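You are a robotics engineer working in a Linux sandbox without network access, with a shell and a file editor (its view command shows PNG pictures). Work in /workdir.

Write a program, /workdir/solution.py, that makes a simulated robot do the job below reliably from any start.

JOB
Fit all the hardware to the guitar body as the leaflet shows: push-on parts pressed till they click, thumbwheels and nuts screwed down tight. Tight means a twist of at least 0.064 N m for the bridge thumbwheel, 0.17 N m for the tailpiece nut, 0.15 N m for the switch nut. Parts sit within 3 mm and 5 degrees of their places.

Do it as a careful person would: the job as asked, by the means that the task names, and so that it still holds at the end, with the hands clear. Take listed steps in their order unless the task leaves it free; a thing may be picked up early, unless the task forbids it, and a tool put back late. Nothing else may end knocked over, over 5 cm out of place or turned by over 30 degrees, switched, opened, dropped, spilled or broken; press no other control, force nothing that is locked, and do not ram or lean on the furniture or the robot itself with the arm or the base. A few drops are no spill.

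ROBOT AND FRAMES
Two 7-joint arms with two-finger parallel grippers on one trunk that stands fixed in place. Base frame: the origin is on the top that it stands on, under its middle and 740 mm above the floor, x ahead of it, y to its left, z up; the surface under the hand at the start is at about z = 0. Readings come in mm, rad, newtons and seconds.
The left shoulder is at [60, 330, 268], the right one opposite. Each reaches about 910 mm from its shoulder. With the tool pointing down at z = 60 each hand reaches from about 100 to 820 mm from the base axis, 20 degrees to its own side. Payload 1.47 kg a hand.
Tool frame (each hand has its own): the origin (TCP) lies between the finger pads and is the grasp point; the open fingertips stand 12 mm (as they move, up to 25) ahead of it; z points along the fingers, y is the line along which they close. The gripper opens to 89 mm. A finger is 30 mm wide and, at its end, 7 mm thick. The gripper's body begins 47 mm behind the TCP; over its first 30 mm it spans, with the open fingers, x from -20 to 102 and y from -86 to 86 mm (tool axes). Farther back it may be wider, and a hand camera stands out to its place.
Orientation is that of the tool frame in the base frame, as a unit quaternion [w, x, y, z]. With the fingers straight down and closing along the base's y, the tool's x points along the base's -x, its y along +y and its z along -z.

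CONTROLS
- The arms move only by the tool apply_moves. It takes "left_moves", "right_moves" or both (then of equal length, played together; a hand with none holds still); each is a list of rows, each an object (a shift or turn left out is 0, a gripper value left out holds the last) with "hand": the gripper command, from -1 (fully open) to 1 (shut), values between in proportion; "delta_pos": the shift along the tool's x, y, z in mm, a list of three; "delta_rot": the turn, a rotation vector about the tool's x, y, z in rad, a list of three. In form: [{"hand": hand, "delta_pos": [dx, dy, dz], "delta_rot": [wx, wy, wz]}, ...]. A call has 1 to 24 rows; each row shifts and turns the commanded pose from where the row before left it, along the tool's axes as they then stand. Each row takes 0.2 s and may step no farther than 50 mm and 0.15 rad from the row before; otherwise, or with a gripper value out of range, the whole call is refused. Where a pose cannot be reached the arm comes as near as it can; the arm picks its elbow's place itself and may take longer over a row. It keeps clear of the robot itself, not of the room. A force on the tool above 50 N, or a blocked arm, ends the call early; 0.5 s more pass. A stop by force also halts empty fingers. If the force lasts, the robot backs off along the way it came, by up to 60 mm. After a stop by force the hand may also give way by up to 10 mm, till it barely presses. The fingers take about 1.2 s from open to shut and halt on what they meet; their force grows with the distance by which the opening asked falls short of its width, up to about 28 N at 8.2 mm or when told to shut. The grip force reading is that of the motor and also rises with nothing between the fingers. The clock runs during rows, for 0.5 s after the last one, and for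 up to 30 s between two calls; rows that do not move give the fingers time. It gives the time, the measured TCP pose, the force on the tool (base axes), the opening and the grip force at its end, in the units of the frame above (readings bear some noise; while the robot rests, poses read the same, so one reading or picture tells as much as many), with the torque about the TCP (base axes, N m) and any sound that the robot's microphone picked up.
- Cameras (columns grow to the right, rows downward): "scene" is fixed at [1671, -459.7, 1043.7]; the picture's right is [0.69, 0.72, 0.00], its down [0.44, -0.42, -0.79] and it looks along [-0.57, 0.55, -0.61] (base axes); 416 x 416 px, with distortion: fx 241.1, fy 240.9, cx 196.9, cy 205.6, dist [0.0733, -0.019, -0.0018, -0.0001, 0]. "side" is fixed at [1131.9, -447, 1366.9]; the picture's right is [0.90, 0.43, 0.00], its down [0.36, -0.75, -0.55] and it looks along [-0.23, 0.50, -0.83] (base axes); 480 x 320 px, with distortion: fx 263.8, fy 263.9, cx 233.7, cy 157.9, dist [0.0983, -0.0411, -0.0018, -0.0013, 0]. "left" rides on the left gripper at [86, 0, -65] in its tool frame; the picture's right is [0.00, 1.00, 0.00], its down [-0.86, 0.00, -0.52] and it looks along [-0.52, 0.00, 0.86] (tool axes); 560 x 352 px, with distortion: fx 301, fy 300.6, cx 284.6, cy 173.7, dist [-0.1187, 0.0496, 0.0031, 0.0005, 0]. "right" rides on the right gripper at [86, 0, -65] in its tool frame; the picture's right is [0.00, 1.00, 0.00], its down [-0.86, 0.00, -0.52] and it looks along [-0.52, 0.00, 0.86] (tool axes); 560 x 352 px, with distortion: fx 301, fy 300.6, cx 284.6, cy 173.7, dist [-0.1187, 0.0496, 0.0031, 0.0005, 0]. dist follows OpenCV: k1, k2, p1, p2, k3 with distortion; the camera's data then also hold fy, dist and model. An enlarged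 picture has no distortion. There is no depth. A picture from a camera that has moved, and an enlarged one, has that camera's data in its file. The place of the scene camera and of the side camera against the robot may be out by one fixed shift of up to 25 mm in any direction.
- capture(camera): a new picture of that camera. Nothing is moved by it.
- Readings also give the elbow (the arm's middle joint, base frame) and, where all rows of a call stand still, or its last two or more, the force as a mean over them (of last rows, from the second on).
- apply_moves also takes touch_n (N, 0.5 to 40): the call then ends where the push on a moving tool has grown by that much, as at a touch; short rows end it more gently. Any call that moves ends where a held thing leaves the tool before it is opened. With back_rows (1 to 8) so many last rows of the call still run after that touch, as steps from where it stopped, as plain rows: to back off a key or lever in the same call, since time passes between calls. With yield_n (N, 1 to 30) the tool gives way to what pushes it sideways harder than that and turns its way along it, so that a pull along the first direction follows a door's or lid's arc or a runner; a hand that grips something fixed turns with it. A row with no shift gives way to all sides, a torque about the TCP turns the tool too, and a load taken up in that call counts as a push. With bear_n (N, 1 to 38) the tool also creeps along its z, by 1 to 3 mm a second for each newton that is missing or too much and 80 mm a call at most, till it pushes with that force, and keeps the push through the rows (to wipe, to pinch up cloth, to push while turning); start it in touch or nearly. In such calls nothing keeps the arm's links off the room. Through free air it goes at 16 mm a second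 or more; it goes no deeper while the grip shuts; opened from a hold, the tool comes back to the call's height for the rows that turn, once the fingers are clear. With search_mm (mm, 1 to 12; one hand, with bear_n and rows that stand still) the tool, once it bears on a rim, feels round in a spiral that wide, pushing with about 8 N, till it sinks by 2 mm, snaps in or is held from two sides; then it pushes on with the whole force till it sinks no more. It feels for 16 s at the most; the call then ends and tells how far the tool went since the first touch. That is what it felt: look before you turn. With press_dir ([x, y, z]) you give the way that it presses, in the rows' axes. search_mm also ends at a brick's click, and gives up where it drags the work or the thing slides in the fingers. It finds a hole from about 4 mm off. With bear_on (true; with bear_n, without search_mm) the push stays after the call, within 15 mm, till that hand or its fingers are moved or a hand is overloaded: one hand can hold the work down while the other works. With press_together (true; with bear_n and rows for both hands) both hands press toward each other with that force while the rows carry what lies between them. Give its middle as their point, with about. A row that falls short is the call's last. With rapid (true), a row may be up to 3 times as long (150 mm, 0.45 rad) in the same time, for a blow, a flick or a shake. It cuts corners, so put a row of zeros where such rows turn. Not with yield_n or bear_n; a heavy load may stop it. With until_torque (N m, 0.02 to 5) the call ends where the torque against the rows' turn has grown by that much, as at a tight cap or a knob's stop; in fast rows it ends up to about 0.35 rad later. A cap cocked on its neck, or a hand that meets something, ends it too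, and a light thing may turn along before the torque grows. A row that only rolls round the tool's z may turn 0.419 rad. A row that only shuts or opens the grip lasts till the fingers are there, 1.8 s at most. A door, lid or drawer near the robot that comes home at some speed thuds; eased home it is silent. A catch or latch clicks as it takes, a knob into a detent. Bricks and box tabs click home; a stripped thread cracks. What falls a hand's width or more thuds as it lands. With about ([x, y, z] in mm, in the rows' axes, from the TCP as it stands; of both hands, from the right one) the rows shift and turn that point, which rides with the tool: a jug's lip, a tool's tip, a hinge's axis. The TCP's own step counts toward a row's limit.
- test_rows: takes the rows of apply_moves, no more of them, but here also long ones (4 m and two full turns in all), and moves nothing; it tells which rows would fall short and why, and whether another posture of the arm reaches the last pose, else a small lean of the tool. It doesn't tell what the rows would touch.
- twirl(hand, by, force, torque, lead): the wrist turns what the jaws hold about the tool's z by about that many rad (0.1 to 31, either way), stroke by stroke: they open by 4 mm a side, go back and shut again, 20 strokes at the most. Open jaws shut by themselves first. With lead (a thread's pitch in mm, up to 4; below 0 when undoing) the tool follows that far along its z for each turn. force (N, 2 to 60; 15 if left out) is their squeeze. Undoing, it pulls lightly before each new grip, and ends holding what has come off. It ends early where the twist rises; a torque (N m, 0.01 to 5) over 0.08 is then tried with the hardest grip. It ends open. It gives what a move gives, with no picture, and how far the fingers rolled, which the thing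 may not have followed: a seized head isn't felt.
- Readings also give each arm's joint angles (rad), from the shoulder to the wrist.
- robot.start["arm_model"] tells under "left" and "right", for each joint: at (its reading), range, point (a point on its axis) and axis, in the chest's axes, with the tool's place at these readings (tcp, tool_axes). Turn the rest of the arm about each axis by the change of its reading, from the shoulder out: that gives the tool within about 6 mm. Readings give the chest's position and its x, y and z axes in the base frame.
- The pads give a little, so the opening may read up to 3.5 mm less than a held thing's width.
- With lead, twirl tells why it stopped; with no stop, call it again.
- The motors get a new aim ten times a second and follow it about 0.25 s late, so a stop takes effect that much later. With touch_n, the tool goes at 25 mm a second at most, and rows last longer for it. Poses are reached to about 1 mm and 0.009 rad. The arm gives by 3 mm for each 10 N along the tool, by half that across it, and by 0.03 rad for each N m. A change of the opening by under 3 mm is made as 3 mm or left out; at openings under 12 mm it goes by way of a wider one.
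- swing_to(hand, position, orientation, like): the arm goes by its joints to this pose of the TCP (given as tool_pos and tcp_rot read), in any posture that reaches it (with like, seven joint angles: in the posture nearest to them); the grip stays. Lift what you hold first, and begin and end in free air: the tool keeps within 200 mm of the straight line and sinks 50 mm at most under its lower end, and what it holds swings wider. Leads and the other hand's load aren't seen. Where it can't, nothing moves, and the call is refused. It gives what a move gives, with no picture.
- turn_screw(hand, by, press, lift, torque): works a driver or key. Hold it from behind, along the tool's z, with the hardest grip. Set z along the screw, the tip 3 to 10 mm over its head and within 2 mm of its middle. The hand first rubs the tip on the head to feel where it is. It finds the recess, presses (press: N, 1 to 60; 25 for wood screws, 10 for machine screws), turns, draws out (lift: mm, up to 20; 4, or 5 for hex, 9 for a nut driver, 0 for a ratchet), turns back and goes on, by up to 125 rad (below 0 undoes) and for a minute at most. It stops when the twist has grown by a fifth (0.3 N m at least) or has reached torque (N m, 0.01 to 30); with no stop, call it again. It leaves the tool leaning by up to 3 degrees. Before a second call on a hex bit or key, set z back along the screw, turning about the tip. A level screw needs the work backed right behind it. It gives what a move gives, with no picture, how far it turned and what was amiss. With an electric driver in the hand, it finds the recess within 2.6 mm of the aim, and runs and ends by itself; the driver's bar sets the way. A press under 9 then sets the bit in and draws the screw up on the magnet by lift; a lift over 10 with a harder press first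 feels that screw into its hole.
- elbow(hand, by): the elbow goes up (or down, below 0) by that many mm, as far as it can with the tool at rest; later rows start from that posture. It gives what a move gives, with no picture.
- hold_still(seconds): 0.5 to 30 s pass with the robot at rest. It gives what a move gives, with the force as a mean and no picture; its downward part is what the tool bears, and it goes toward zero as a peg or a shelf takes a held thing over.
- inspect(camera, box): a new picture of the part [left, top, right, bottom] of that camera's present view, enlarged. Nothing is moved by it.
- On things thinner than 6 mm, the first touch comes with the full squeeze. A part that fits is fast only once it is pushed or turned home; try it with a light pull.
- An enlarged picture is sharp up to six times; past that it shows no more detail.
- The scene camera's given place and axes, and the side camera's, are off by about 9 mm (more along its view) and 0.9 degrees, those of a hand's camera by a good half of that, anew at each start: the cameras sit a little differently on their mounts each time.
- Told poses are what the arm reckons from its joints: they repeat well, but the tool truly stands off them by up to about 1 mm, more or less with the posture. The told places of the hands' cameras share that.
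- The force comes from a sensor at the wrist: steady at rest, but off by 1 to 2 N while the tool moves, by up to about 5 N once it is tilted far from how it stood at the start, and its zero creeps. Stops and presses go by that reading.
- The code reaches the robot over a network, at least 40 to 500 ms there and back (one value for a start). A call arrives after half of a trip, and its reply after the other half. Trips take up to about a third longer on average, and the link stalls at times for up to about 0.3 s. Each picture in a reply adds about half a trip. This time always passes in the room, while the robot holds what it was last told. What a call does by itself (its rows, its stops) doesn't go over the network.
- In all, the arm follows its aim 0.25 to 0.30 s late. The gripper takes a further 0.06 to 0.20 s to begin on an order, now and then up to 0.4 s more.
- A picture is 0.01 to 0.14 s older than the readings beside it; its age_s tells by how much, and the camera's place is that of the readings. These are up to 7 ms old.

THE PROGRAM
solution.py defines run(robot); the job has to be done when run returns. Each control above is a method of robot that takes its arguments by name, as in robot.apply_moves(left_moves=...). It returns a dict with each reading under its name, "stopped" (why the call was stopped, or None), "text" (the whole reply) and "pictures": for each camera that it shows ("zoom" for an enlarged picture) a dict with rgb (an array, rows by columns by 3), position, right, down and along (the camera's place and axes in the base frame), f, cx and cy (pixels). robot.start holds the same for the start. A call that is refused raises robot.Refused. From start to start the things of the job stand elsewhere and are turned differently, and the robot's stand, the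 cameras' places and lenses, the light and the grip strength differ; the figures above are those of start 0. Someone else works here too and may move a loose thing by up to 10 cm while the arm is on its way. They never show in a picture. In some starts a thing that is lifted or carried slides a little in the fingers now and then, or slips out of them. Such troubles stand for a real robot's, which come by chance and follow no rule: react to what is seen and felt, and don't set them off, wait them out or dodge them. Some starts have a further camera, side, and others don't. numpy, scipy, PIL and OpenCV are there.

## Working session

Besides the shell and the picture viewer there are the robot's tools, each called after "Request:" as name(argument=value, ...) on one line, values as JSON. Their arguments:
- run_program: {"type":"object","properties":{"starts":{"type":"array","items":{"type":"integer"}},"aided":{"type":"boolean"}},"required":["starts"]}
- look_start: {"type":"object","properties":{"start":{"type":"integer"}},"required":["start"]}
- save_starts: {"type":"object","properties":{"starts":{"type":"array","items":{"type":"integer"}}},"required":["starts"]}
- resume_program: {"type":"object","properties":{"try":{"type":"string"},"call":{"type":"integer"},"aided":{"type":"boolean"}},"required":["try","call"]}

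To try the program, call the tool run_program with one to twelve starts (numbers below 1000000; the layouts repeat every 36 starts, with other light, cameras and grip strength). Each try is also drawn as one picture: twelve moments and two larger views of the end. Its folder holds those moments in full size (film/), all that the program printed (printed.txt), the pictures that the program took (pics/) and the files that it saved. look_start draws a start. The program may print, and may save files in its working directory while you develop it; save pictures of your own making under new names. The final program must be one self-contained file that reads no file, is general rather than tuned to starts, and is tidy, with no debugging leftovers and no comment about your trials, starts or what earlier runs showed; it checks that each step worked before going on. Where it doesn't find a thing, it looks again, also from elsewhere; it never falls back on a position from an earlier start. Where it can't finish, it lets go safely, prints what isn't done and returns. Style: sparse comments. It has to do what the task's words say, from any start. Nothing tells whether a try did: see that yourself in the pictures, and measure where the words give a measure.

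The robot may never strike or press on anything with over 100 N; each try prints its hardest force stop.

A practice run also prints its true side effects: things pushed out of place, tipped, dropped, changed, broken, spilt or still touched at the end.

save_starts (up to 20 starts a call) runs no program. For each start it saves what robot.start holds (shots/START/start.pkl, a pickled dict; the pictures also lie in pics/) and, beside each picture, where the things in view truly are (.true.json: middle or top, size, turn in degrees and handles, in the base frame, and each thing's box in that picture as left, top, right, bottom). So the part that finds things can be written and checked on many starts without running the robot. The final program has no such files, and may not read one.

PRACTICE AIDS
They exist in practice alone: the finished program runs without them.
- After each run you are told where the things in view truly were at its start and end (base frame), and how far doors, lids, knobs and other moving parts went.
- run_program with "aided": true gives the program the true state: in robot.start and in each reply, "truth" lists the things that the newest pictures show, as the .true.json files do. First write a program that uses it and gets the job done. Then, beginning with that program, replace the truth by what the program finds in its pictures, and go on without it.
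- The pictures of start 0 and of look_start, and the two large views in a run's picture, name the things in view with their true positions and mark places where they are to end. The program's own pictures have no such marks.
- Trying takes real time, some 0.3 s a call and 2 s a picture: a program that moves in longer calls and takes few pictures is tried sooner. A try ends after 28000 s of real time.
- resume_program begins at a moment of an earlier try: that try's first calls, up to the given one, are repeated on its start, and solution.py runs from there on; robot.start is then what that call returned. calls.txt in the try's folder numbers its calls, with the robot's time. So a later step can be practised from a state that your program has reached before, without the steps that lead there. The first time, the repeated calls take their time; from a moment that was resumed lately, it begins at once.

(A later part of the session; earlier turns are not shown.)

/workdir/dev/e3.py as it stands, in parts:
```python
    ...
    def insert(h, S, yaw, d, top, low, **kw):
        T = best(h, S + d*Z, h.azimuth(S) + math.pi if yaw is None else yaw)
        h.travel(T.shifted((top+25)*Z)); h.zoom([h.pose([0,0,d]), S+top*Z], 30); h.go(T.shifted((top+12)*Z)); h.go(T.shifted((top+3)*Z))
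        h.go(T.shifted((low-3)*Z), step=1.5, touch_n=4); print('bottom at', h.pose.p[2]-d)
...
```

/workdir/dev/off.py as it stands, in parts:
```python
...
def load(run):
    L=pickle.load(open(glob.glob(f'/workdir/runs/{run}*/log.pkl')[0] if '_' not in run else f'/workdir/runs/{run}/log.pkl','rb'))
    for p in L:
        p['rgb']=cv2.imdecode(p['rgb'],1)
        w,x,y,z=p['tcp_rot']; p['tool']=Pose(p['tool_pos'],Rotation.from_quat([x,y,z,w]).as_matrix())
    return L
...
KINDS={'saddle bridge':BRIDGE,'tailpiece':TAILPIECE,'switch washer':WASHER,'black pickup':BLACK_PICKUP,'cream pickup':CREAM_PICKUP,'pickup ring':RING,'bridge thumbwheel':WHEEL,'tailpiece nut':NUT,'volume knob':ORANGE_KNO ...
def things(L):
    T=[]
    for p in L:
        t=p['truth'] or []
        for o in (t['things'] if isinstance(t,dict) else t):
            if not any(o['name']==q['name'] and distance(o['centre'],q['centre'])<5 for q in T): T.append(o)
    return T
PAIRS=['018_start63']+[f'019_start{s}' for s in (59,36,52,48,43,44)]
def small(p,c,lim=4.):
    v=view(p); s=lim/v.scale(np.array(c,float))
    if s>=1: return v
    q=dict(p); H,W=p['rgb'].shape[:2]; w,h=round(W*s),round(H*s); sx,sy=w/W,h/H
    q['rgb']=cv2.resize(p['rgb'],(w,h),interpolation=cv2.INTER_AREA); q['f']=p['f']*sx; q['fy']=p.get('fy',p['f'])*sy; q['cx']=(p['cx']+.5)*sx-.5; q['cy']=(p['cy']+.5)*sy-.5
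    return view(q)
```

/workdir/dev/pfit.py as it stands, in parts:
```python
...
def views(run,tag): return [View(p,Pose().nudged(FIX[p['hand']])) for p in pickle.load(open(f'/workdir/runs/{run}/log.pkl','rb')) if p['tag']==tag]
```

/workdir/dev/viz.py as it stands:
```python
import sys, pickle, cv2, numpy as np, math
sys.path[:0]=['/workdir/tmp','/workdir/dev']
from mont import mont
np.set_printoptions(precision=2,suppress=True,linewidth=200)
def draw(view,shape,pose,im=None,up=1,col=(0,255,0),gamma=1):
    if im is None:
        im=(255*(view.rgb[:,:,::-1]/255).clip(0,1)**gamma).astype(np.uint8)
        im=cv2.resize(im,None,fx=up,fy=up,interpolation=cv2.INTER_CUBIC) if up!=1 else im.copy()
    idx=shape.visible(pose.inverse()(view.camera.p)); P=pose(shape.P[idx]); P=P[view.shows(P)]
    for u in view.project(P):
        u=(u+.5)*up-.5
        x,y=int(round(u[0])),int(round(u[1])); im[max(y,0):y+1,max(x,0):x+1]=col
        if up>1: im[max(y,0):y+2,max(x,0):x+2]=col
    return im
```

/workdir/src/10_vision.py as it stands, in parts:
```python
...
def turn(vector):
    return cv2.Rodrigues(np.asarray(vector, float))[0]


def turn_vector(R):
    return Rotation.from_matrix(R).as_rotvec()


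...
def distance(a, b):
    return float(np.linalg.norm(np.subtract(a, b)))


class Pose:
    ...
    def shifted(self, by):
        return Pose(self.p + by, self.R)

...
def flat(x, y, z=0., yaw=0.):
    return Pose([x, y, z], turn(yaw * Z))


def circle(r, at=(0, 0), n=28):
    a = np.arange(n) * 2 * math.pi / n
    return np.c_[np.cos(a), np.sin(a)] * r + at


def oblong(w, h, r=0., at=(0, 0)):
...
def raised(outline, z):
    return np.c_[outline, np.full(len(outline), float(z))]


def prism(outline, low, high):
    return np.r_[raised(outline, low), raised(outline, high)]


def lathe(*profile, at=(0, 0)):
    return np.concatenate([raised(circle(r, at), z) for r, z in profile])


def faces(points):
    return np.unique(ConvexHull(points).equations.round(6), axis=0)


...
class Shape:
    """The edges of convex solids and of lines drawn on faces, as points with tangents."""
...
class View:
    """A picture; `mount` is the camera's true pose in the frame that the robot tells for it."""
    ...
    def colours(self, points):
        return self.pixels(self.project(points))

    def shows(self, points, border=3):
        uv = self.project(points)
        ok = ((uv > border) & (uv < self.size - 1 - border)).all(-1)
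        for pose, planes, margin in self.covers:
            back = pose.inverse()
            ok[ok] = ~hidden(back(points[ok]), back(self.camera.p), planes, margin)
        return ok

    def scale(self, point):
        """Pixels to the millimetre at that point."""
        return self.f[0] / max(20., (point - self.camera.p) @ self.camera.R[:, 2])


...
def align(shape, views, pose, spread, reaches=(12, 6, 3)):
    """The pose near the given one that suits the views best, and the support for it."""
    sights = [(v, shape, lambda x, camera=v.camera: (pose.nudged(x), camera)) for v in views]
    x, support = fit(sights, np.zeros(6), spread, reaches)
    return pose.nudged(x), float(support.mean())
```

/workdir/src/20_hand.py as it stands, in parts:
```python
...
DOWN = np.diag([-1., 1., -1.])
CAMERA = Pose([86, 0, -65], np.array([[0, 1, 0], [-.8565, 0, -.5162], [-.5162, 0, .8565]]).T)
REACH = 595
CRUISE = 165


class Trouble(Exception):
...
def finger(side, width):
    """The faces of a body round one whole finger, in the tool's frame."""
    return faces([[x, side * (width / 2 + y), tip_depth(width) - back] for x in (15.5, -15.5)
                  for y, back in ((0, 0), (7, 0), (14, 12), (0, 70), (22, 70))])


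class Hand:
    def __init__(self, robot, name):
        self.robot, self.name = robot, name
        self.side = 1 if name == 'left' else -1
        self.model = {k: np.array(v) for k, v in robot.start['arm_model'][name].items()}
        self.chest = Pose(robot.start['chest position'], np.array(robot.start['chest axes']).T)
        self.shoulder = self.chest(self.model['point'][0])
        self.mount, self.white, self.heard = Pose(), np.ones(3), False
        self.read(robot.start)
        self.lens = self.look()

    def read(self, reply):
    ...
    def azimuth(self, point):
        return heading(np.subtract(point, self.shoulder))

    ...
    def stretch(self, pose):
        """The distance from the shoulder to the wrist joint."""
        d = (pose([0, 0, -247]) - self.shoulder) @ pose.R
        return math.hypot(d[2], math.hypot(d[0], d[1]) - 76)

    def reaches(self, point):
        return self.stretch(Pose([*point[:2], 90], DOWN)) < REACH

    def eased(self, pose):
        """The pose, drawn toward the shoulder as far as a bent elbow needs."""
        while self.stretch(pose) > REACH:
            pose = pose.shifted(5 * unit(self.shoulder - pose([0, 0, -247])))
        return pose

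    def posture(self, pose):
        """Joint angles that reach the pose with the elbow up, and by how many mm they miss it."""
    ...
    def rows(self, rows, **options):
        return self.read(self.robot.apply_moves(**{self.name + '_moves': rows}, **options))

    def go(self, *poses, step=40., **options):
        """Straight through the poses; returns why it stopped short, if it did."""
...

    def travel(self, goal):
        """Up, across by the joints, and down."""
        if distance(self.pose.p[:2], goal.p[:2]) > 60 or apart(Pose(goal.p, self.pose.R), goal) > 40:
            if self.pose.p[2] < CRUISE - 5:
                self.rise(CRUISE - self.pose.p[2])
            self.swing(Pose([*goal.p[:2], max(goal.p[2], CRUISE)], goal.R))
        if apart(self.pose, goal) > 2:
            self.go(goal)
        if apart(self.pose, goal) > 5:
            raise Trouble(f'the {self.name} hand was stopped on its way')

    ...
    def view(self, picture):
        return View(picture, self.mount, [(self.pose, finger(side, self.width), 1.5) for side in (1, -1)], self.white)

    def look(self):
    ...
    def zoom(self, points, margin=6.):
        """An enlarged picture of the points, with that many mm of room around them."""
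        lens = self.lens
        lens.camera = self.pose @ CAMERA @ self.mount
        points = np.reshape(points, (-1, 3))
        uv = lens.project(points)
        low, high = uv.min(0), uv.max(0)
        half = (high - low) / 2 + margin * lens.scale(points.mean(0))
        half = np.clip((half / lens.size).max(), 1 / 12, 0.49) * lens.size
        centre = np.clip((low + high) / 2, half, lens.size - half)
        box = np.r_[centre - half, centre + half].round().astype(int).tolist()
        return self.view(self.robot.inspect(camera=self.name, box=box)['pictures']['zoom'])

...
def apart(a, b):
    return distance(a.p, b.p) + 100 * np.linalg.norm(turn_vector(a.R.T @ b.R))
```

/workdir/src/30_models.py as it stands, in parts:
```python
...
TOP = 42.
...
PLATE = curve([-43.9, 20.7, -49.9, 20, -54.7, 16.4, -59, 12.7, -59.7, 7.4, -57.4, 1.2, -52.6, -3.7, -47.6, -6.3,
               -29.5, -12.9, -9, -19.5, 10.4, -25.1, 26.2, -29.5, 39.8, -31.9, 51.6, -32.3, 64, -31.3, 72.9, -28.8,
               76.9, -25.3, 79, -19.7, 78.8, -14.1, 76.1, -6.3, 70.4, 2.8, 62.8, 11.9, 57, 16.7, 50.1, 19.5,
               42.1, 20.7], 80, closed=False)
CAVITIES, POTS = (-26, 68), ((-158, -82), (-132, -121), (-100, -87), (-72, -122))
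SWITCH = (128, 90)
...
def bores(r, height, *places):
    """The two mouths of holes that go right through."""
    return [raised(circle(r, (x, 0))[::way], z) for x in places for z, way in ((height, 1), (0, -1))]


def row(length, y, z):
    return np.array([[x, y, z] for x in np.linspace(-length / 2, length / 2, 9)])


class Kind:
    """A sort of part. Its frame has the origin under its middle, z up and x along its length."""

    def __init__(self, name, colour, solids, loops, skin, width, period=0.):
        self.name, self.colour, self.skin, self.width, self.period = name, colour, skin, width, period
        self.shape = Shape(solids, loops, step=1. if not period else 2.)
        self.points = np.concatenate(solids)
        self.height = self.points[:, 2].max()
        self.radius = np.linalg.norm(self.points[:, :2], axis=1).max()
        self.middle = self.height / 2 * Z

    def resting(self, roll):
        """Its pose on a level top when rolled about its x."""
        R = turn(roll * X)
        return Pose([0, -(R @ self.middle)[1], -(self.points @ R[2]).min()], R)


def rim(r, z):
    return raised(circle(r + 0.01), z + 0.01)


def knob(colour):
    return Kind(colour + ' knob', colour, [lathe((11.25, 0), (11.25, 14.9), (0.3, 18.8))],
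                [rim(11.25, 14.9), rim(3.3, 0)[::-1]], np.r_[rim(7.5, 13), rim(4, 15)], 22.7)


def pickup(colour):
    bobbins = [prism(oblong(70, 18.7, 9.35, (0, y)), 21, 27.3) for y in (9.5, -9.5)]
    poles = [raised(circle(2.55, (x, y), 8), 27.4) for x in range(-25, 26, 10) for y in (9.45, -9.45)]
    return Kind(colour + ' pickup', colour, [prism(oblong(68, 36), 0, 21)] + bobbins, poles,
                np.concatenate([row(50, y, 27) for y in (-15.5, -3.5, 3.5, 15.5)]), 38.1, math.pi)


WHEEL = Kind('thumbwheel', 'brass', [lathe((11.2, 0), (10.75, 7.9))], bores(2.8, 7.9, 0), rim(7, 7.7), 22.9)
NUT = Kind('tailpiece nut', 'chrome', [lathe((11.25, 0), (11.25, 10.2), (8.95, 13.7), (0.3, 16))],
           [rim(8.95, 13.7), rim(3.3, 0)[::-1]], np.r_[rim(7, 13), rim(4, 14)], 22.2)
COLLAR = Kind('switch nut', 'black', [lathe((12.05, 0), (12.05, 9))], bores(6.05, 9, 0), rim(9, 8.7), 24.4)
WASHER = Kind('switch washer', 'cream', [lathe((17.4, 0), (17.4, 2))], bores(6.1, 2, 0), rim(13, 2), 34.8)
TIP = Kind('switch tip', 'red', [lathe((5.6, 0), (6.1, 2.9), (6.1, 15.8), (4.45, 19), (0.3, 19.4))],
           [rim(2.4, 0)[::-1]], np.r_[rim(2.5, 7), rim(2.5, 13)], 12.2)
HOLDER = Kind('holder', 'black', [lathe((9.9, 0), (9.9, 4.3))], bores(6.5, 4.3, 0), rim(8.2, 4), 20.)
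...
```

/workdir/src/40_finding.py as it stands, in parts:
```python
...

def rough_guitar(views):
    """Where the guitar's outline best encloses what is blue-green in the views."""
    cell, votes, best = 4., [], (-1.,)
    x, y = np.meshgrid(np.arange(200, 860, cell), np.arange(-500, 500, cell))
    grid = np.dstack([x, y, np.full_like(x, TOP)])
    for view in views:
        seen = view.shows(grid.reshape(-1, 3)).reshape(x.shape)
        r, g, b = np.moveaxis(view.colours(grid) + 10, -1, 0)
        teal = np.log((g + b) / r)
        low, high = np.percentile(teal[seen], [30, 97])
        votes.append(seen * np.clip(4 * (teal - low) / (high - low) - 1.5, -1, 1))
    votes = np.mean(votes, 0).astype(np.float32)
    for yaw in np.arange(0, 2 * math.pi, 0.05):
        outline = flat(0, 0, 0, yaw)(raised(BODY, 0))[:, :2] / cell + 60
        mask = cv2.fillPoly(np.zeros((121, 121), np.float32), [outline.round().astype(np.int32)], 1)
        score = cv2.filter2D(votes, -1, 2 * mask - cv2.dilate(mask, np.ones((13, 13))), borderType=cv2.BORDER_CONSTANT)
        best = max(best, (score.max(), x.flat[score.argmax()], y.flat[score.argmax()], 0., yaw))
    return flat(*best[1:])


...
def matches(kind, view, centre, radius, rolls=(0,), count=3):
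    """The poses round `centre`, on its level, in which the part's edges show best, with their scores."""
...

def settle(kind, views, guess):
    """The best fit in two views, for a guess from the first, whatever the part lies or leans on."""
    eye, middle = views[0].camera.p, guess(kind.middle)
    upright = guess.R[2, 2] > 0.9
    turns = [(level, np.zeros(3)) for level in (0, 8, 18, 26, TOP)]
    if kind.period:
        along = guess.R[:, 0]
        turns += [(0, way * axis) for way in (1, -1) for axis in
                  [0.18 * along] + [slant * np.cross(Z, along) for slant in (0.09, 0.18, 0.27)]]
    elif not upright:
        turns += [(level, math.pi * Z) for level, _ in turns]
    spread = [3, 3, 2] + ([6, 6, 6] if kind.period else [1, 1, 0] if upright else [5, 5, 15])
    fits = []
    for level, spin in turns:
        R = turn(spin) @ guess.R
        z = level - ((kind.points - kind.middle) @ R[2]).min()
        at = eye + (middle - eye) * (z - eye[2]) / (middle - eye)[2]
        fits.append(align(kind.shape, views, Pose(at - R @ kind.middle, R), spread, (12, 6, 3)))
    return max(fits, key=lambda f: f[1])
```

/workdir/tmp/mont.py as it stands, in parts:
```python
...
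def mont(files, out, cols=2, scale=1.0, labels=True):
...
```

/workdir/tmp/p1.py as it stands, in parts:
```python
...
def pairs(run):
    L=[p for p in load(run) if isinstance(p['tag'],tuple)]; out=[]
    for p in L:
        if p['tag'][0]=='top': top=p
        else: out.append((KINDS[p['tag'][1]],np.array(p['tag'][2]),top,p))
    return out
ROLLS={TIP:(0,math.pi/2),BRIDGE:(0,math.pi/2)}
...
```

```bash
cd /workdir; python3 - <<'E'
p='src/30_models.py'; s=open(p).read()
a=s.index('class Kind:')
s=s[:a]+'''class Kind:
    """A sort of part. Its frame has the origin under its middle, z up and x along its length.

    The fingers close across `width` with their tips at the height `hold`; `skin` is where its colour shows."""

    def __init__(self, name, colour, solids, loops, skin, width, hold, period=0.):
        self.name, self.colour, self.skin, self.width, self.hold, self.period = name, colour, skin, width, hold, period
        self.shape = Shape(solids, loops, step=2. if period else 1.)
        self.points = np.concatenate(solids)
        self.planes = faces(self.points)
        self.height = self.points[:, 2].max()
        self.radius = np.linalg.norm(self.points[:, :2], axis=1).max()
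        self.middle = self.height / 2 * Z

    def resting(self, roll):
        """Its pose on a level top when rolled about its x."""
        R = turn(roll * X)
        return Pose([0, -(R @ self.middle)[1], -(self.points @ R[2]).min()], R)

    def bottom(self, pose):
        return pose(self.points)[:, 2].min()

    def likeness(self, views, pose):
        """How well the colour at that place suits it, from 0 to 1."""
        tints = []
        for view in views:
            r, g, b = view.colours(pose(self.skin)).T + 4
            tints.append([np.median(r + g + b) / 3 / view.grey, np.percentile(g / r, 25), np.median((g - b) / r)])
        tint = np.mean(tints, 0)
        return math.exp(-(((tint - tint.clip(*np.transpose(self.colour))) / [0.15, 0.07, 0.08]) ** 2).sum())


def rim(r, z):
    return raised(circle(r + 0.01), z + 0.01)


def knob(name, colour):
    return Kind(name, colour, [lathe((11.25, 0), (11.25, 14.9), (0.3, 18.8))],
                [rim(11.25, 14.9), rim(3.3, 0)[::-1]], np.r_[rim(7.5, 13), rim(4, 15)], 22.7, 3.6)


def pickup(name, colour):
    bobbins = [prism(oblong(70, 18.7, 9.35, (0, y)), 21, 27.3) for y in (9.5, -9.5)]
    poles = [raised(circle(2.55, (x, y), 8), 27.4) for x in range(-25, 26, 10) for y in (9.45, -9.45)]
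    return Kind(name, colour, [prism(oblong(68, 36), 0, 21)] + bobbins, poles,
                np.concatenate([row(50, y, 27) for y in (-15.5, -3.5, 3.5, 15.5)]), 38.1, 18, math.pi)


# Colours, as bounds on the lightness against the surroundings, on green / red and on (green - blue) / red.
BLACK, DARK = [(0, .45), (.65, 9), (-9, .25)], [(0, 1.), (.65, 9), (-9, .13)]
CREAM, CHROME = [(1.2, 9), (.8, 9), (-9, .25)], [(.6, 9), (.75, 9), (-9, .15)]
BRASS, ORANGE = [(.5, 9), (.68, 9), (-9, 9)], [(.3, 9), (.42, .62), (.3, 9)]
RED, MAROON, ANY = [(0, 9), (0, .4), (-9, .2)], [(0, 9), (0, .75), (-9, .12)], [(-9, 9)] * 3

WHEEL = Kind('thumbwheel', BRASS, [lathe((11.2, 0), (10.75, 7.9))], bores(2.8, 7.9, 0), rim(7, 7.7), 22.9, 2)
NUT = Kind('tailpiece nut', CHROME, [lathe((11.25, 0), (11.25, 10.2), (8.95, 13.7), (0.3, 16))],
           [rim(8.95, 13.7), rim(3.3, 0)[::-1]], np.r_[rim(7, 13), rim(4, 14)], 22.2, 2.5)
COLLAR = Kind('switch nut', DARK, [lathe((12.05, 0), (12.05, 9))], bores(6.05, 9, 0), rim(9, 8.7), 24.4, 2.5)
WASHER = Kind('switch washer', CREAM, [lathe((17.4, 0), (17.4, 2))], bores(6.1, 2, 0), rim(13, 2), 34.8, -3)
TIP = Kind('switch tip', RED, [lathe((5.6, 0), (6.1, 2.9), (6.1, 15.8), (4.45, 19), (0.3, 19.4))],
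           [rim(2.4, 0)[::-1]], np.r_[rim(2.5, 7), rim(2.5, 13)], 12.2, 8)
HOLDER = Kind('holder', DARK, [lathe((9.9, 0), (9.9, 4.3))], bores(6.5, 4.3, 0), rim(8.2, 4), 20, 1)
TAILPIECE = Kind('tailpiece', DARK, [prism(oblong(103.6, 19, 8.3), 0, 13.3)], bores(4.05, 13.3, -41, 41),
                 row(64, 0, 12), 18.7, 3.6, math.pi)
BRIDGE = Kind('bridge', ANY, [prism(oblong(89.3, 13.6, 5.3), 0, 10.2), prism(oblong(60.3, 6.5), 10.2, 14.6)],
              bores(3.1, 10.2, -37, 37) + [raised(oblong(61, 9.3), 10.21)], row(60, 0, 6), 13.9, 3, math.pi)
RING = Kind('pickup ring', CREAM, [prism(oblong(91.7, 49.9, 3.3), 0, 7.75)],
            [raised(oblong(71.4, 39.5), 7.75), raised(oblong(71.4, 39.5)[::-1], 0)],
            raised(oblong(82, 44.7, 4), 7.5), 49.9, 2, math.pi)
GUARD = Kind('pickguard', MAROON, [prism(PLATE, 0, 3.7)], bores(3.15, 3.7, -40, 40),
             np.r_[row(90, 10, 3), row(60, -6, 3) + 20 * X], 53, -5, 2 * math.pi)
BLACK_KNOB, ORANGE_KNOB = knob('black knob', BLACK), knob('orange knob', ORANGE)
BLACK_PICKUP, CREAM_PICKUP = pickup('black pickup', DARK), pickup('cream pickup', CREAM)
LOOKALIKES = ((WHEEL, NUT, COLLAR, BLACK_KNOB, ORANGE_KNOB, HOLDER), (TAILPIECE, BRIDGE), (BLACK_PICKUP, CREAM_PICKUP))


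class Seat:
    """A part's place on the guitar, and the heights of its underside where it meets its post,
    where it comes to rest on it and where it is home."""

    def __init__(self, kind, at, meets, rests, home, torque=0., clicks=False):
        self.kind, self.meets, self.rests, self.home, self.torque, self.clicks = kind, meets, rests, home, torque, clicks
        self.pose = flat(*at, home, math.pi / 2 if kind.period == math.pi else 0)


LEAFLET = ([Seat(WHEEL, (-76, v), 63.1, 45.7, 42.6, torque=0.09) for v in (37, -37)]
           + [Seat(TAILPIECE, (-124, 0), 65.2, 42.4, 42.4)]
           + [Seat(NUT, (-124, v), 65.2, 61.4, 55.5, torque=0.22) for v in (41, -41)]
           + [Seat(BRIDGE, (-76, 0), 63.1, 50.4, 50.4)]
           + [Seat(kind, (u, 0), TOP, 27.5, 26.3, clicks=True) for kind, u in zip((CREAM_PICKUP, BLACK_PICKUP), CAVITIES)]
           + [Seat(RING, (u, 0), 53.6, 43.3, 41.9, clicks=True) for u in CAVITIES]
           + [Seat(GUARD, (52, -78), 57, 52, 50, clicks=True), Seat(WASHER, SWITCH, 70, 53, 42.2),
              Seat(COLLAR, SWITCH, 70, 50.4, 44.3, torque=0.2), Seat(TIP, SWITCH, 70, 63, 59, clicks=True)]
           + [Seat(kind, pot, 55.8, 49.7, 44.6, clicks=True) for kind, pot in zip([BLACK_KNOB] * 2 + [ORANGE_KNOB] * 2, POTS)])
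'''
open(p,'w').write(s)

p='src/20_hand.py'; s=open(p).read()
s=s.replace("""REACH = 595
CRUISE = 165
""","""BULK = np.array([[x, y, z] for x, y, z in ((-20, 86, -47), (60, 86, -47), (115, 25, -70), (0, 60, -250), (-50, 0, -250))
                 for y in (y, -y)])
GIVE = np.array([[0.45, 0, 0.25], [0, 0.4, 0], [0.25, 0, 0.77]])  # mm / N: outward, across, up
REACH, CRUISE = 595, 165
""")
s=s.replace("""        self.mount, self.white, self.heard = Pose(), np.ones(3), False
""","""        self.mount, self.white, self.heard = Pose(), np.ones(3), False
        self.load, self.held = None, Pose()
""")
s=s.replace("""    def reaches(self, point):
        return self.stretch(Pose([*point[:2], 90], DOWN)) < REACH
""","""    def reaches(self, point):
        return self.stretch(Pose([*point[:2], 90], DOWN)) < REACH

    def strain(self, pose):
        \"\"\"How awkward the pose is for the wrist and the elbow, and how near to the leaflet's stand.\"\"\"
        roll = abs(self.roll(pose))
        x, y, z = pose(BULK).T
        stand = np.minimum(345 - 0.36 * z - x, 280 - np.abs(y + 20)).clip(0).max()
        return 0.05 * roll ** 2 + 30 * max(0, roll - 2.6) + max(0, self.stretch(pose) - REACH) / 10 + stand / 20
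""")
s=s.replace("""    def travel(self, goal):""","""    def glide(self, goal):
        \"\"\"Straight to the pose, with the wrist turning the way that keeps it within its range.\"\"\"
        start = self.pose
        spin = self.roll(goal) + self.azimuth(goal.p) - self.roll(start) - self.azimuth(start.p)
        lean = turn_vector(turn(-spin * Z) @ goal.R @ start.R.T)
        n = max(1, math.ceil(distance(goal.p, start.p) / 39), math.ceil(math.hypot(spin, np.linalg.norm(lean)) / 0.135))
        stopped = self.go(*(Pose(start.p + s * (goal.p - start.p), turn(s * spin * Z) @ turn(s * lean) @ start.R)
                            for s in np.arange(1, n + 1) / n))
        if stopped or apart(self.pose, goal) > 12:
            raise Trouble(f'the {self.name} hand was stopped on its way ({stopped})')

    def feel(self, goal, step=1.5):
        \"\"\"Gently to the pose, or as far as a touch; returns whether it touched.\"\"\"
        self.go(goal.shifted(min(12., self.pose.p[2] - goal.p[2]) * Z), step=4) if False else None
        self.zero = self.force
        return self.go(goal, step=step, touch_n=4)

    def bear(self, force):
        \"\"\"Pushes straight down with that force: the arm gives sideways too, and would drag the work.\"\"\"
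        axes = turn(self.azimuth(self.pose.p) * Z)
        for _ in range(4):
            excess = self.force - self.zero - force * Z
            if np.linalg.norm(excess) < 2:
                return
            shift = 0.85 * axes @ GIVE @ axes.T @ excess
            n = math.ceil(np.linalg.norm(shift) / 3)
            self.rows([{'delta_pos': (shift @ self.pose.R / n).tolist()}] * n + [{}])

    def travel(self, goal):""")
s=s.replace("""        self.go(goal.shifted(min(12., self.pose.p[2] - goal.p[2]) * Z), step=4) if False else None
""","")
s=s.replace("""        self.load, self.held = None, Pose()
""","""        self.load, self.held, self.zero = None, Pose(), np.zeros(3)
""")
s=s.replace("""        half = (high - low) / 2 + margin * lens.scale(points.mean(0))
        half = np.clip((half / lens.size).max(), 1 / 12, 0.49) * lens.size
""","""        scale = lens.scale(points.mean(0))
        half = (high - low) / 2 + margin * scale
        half = np.clip((half / lens.size).max(), scale / 8, None).clip(1 / 12, 0.49) * lens.size
""")
s=s.replace("""        return View(picture, self.mount, [(self.pose, finger(side, self.width), 1.5) for side in (1, -1)], self.white)
""","""        return View(picture, self.mount, [(self.pose, finger(side, self.width), 1.5) for side in (1, -1)], self.white)
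""")
open(p,'w').write(s)

p='src/40_finding.py'; s=open(p).read()
a=s.index('def settle(')
s=s[:a]+'''def candidates(kind, view, centre, radius, rolls):
    """Likely poses of the part round `centre`, each with its merit by shape and colour."""
    found = []
    for _, pose in matches(kind, view, centre, radius, rolls):
        pose, support = align(kind.shape, [view], pose, [3, 3, 0, 0, 0, 0 if is_round(kind, pose) else 5], (5, 3))
        found.append((support * (0.3 + 0.7 * kind.likeness([view], pose)), pose))
    return sorted(found, key=lambda f: -f[0])


def upright(pose):
    return pose.R[2, 2] > 0.8


def is_round(kind, pose):
    return not kind.period and upright(pose)


def settle(kind, views, guess):
    """The best fit in two views, for a guess from the first, whatever the part lies or leans on."""
    eye, middle = views[0].camera.p, guess(kind.middle)
    turns = [(level, np.zeros(3)) for level in LEVELS]
    if kind.period:
        along = guess.R[:, 0]
        turns += [(0, way * axis) for way in (1, -1) for axis in
                  [0.18 * along] + [slant * np.cross(Z, along) for slant in (0.09, 0.18, 0.27)]]
    if not upright(guess):
        turns += [(level, math.pi * Z) for level in LEVELS]
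    spread = [3, 3, 2] + ([6, 6, 6] if kind.period else [0, 0, 0] if upright(guess) else [3, 3, 15])
    fits = []
    for level, spin in turns:
        R = turn(spin) @ guess.R
        z = level - ((kind.points - kind.middle) @ R[2]).min()
        at = eye + (middle - eye) * (z - eye[2]) / (middle - eye)[2]
        fits.append(align(kind.shape, views, Pose(at - R @ kind.middle, R), spread))
    pose, support = max(fits, key=lambda f: f[1] - 0.04 * (slant(f[0], guess) > 0.06))
    level = min(LEVELS, key=lambda z: abs(z - kind.bottom(pose)))
    if slant(pose, guess) < (0.06 if kind.period else 0.3) and abs(level - kind.bottom(pose)) < 3.5:
        R = turn(np.cross(pose.R @ guess.R[2], Z)) @ pose.R
        pose = Pose(pose(kind.middle) - R @ kind.middle, R)
        pose, _ = align(kind.shape, views[1:], pose.shifted((level - kind.bottom(pose)) * Z), [3, 3, 0, 0, 0, spread[5]])
    return pose, support


def slant(a, b):
    """The angle between what points up in a part at two poses."""
    return math.acos(min(1., a.R[2] @ b.R[2]))


def identify(kind, views, guess):
    """The part's pose if both views bear it out, better than any of its lookalikes; else None."""
    def merit(kind, guess):
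        pose, support = settle(kind, views, guess)
        return support * (0.3 + 0.7 * kind.likeness(views, pose)), pose

    own, pose = merit(kind, guess)
    rivals = [k for group in LOOKALIKES if kind in group and upright(guess) for k in group if k is not kind]
    others = [merit(k, guess.shifted((kind.middle - k.middle)))[0] for k in rivals]
    note('identify', kind.name, round(own, 2), np.round(others, 2), pose(kind.middle), 'tilt', round(slant(pose, Pose()), 2))
    return pose if own > max([0.45] + others) else None
'''
s=s.replace("""def rough_guitar(views):""","""LEVELS = (0, 8, 18, 26, TOP)  # the table, the boards, their pegs, the cavities' floors and the guitar's top


def rough_guitar(views):""")
open(p,'w').write(s)
E
cat >> dev/off.py <<'E'
def note(*a): pass
E
cat > tmp/p5.py <<'E'
__name__='x'; exec(open('tmp/p1.py').read()); __name__='__main__'
NOTES=[]
def note(*a): NOTES.append(a)
def one(run):
    out=[]
    for k,c,a,b in pairs(run):
        V=[small(a,c),small(b,c)]; t=time.time()
        m,g=candidates(k,V[0],np.r_[c[:2]+[5,-4],4.],30,ROLLS.get(k,(0,)))[0]
        p=identify(k,V,g); n=NOTES[-1]
        out.append((run,k.name,c,n[4]-c,n[2],max(n[3],default=0),n[6],p is not None,time.time()-t,m))
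        if k is TIP and p: cv2.imwrite(f'tmp/tip_{run}_{len(out)}.png',np.hstack([cv2.resize(draw(v,k.shape,p,gamma=.7),(560,352)) for v in V]))
    return out
from multiprocessing import Pool
with Pool(2) as P: R=[r for x in P.map(one,PAIRS) for r in x]
for k in KINDS.values():
    a=[r for r in R if r[1]==k.name]
    if not a: continue
    e=np.array([r[3] for r in a])
    print(f'{k.name:14s}',sum(r[7] for r in a),len(a),'err',e.mean(0),np.abs(e).max(0),'merit',min(r[4] for r in a),'margin %.2f'%min(r[4]-r[5] for r in a),'lead %.2f'%min(r[9] for r in a),'tilt',sorted(r[6] for r in a)[-4:],f't={np.mean([r[8] for r in a]):.2f}')
E
export OMP_NUM_THREADS=1 OPENBLAS_NUM_THREADS=1; rm -f tmp/tip_*; python3 tmp/p5.py; python3 -c "
import sys,glob; sys.path.insert(0,'tmp'); from mont import mont; mont(sorted(glob.glob('tmp/tip_*')),'tmp/a.png',2,.7)"
```

```text
bridge         7 7 err [ 0.27  0.08 -0.54] [1.   0.85 5.53] merit 0.63 margin 0.20 lead 0.66 tilt [0.12, 0.13, 0.29, 1.57] t=0.27
tailpiece      7 7 err [ 0.34 -0.2  -0.54] [0.88 1.52 1.19] merit 0.8 margin 0.41 lead 0.78 tilt [0.0, 0.0, 0.24, 0.25] t=0.26
switch washer  7 7 err [ 0.05 -0.55  0.  ] [0.88 1.12 0.  ] merit 0.88 margin 0.88 lead 0.36 tilt [0.0, 0.0, 0.0, 0.0] t=0.04
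black pickup   7 7 err [ 0.02 -0.22 -0.35] [1.13 1.58 0.35] merit 0.79 margin 0.55 lead 0.81 tilt [0.0, 0.0, 0.0, 0.18] t=0.33
cream pickup   7 7 err [-0.02 -0.47 -0.35] [0.74 1.85 0.35] merit 0.79 margin 0.55 lead 0.75 tilt [0.0, 0.0, 0.0, 0.0] t=0.32
pickup ring    14 14 err [ 0.18 -0.44 -0.08] [1.36 2.31 0.56] merit 0.89 margin 0.89 lead 0.81 tilt [0.0, 0.0, 0.0, 0.22] t=0.15
thumbwheel     14 14 err [ 0.36 -0.67 -0.05] [1.06 1.51 0.05] merit 0.71 margin 0.51 lead 0.72 tilt [0.0, 0.0, 0.0, 0.0] t=0.19
tailpiece nut  14 14 err [ 0.27 -0.53  0.  ] [1.11 1.2  0.  ] merit 0.64 margin 0.14 lead 0.60 tilt [0.0, 0.0, 0.0, 0.0] t=0.20
orange knob    14 14 err [ 0.2  -0.69  0.4 ] [0.86 1.8  0.4 ] merit 0.77 margin 0.54 lead 0.76 tilt [0.0, 0.0, 0.0, 0.0] t=0.20
black knob     14 14 err [ 0.17 -0.79  0.4 ] [0.9 1.8 0.4] merit 0.69 margin 0.35 lead 0.38 tilt [0.0, 0.0, 0.0, 0.0] t=0.20
switch nut     6 6 err [ 0.26 -0.18 -0.5 ] [0.91 1.26 0.5 ] merit 0.78 margin 0.23 lead 0.76 tilt [0.0, 0.0, 0.0, 0.0] t=0.19
switch tip     10 10 err [ 0.16 -0.22  0.06] [3.32 1.88 0.3 ] merit 0.61 margin 0.61 lead 0.47 tilt [1.57, 1.57, 1.57, 1.57] t=0.07
```

View /workdir/tmp/a.png

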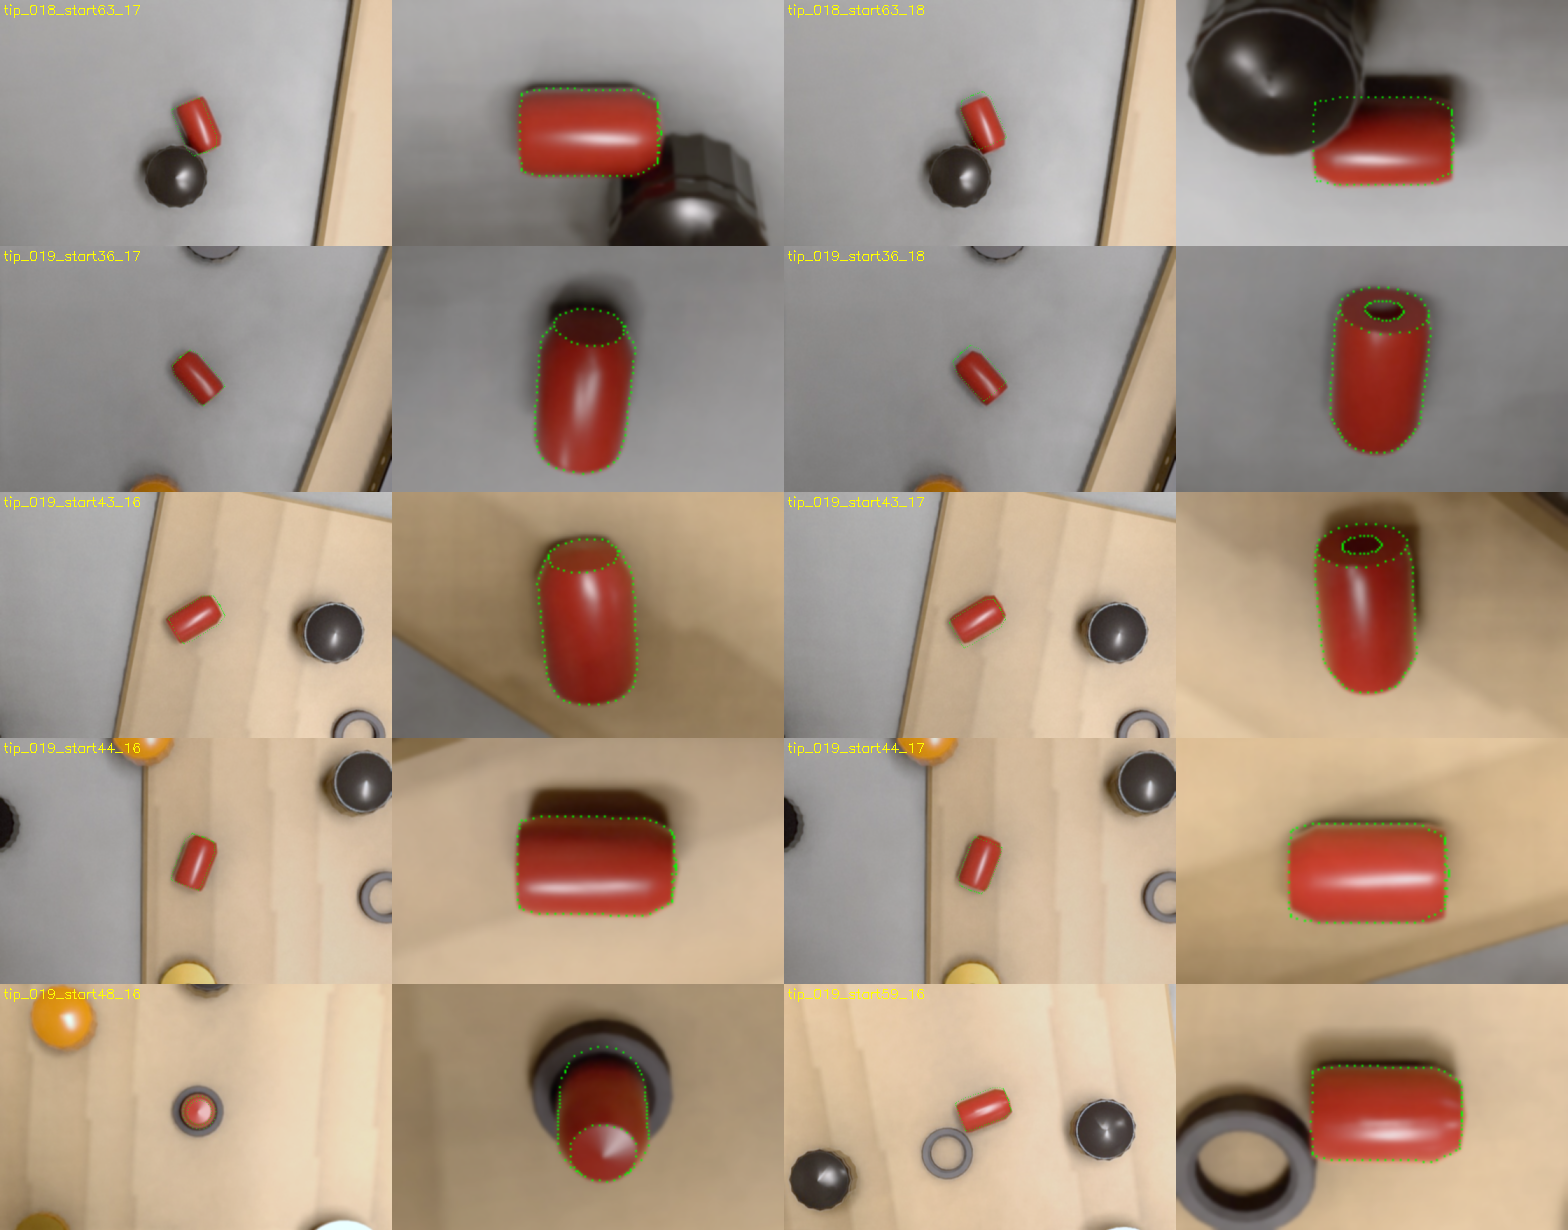

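```bash
cd /workdir; sed -i 's/\[3, 3, 0, 0, 0, 0 if is_round(kind, pose) else 5\], (5, 3))/[3, 3, 5, 0, 0, 0 if is_round(kind, pose) else 5], (6, 4, 3))/' src/40_finding.py
cat > tmp/p6.py <<'E'
__name__='x'; exec(open('tmp/p1.py').read()); __name__='__main__'
ims=[]
for run in PAIRS:
    T=things(load(run))
    for k,c,a,b in pairs(run):
        if not k.period: continue
        V=[small(a,c),small(b,c)]
        m,g=candidates(k,V[0],np.r_[c[:2]+[5,-4],4.],30,ROLLS.get(k,(0,)))[0]
        p,s=settle(k,V,g); o=min(T,key=lambda o:distance(o['centre'],c))
        t=math.degrees(slant(p,Pose()))
        if t>1 or o['tilt']>1:
            print(run,k.name,o['tilt'],round(t),p.R[2],p(k.middle)-c,round(s,2))
            if abs(t-o['tilt'])>3: ims.append(np.hstack([cv2.resize(draw(v,k.shape,p,gamma=.7),(560,352)) for v in V]))
mont(ims,'tmp/a.png',1,1)
E
export OMP_NUM_THREADS=1 OPENBLAS_NUM_THREADS=1; python3 tmp/p6.py
```

```text
018_start63 pickup ring 13 13 [0.05 0.22 0.97] [ 0.33 -1.76  0.57] 0.89
018_start63 bridge 0 5 [-0.01  0.08  1.  ] [ 0.87 -0.66  0.79] 0.71
019_start59 bridge 0 5 [-0.01  0.08  1.  ] [-0.25 -0.1   0.55] 0.63
019_start36 bridge 90 90 [-0.  1. -0.] [ 0.98  0.04 -0.2 ] 0.7
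019_start52 black pickup 11 10 [-0.17  0.05  0.98] [ 0.43  0.19 -0.32] 0.85
019_start52 bridge 8 7 [0.09 0.08 0.99] [ 1.    0.33 -0.69] 0.72
019_start52 tailpiece 0 14 [0.01 0.24 0.97] [ 0.89  1.51 -1.21] 0.83
019_start48 bridge 0 7 [-0.02  0.12  0.99] [ 0.56 -0.68  1.44] 0.73
019_start48 tailpiece 0 14 [0.01 0.24 0.97] [ 0.55  0.39 -0.86] 0.82
019_start43 bridge 11 7 [0.05 0.12 0.99] [-0.78  0.85 -5.53] 0.71
019_start44 bridge 0 17 [0.   0.29 0.96] [-0.47  0.78 -0.24] 0.74
```

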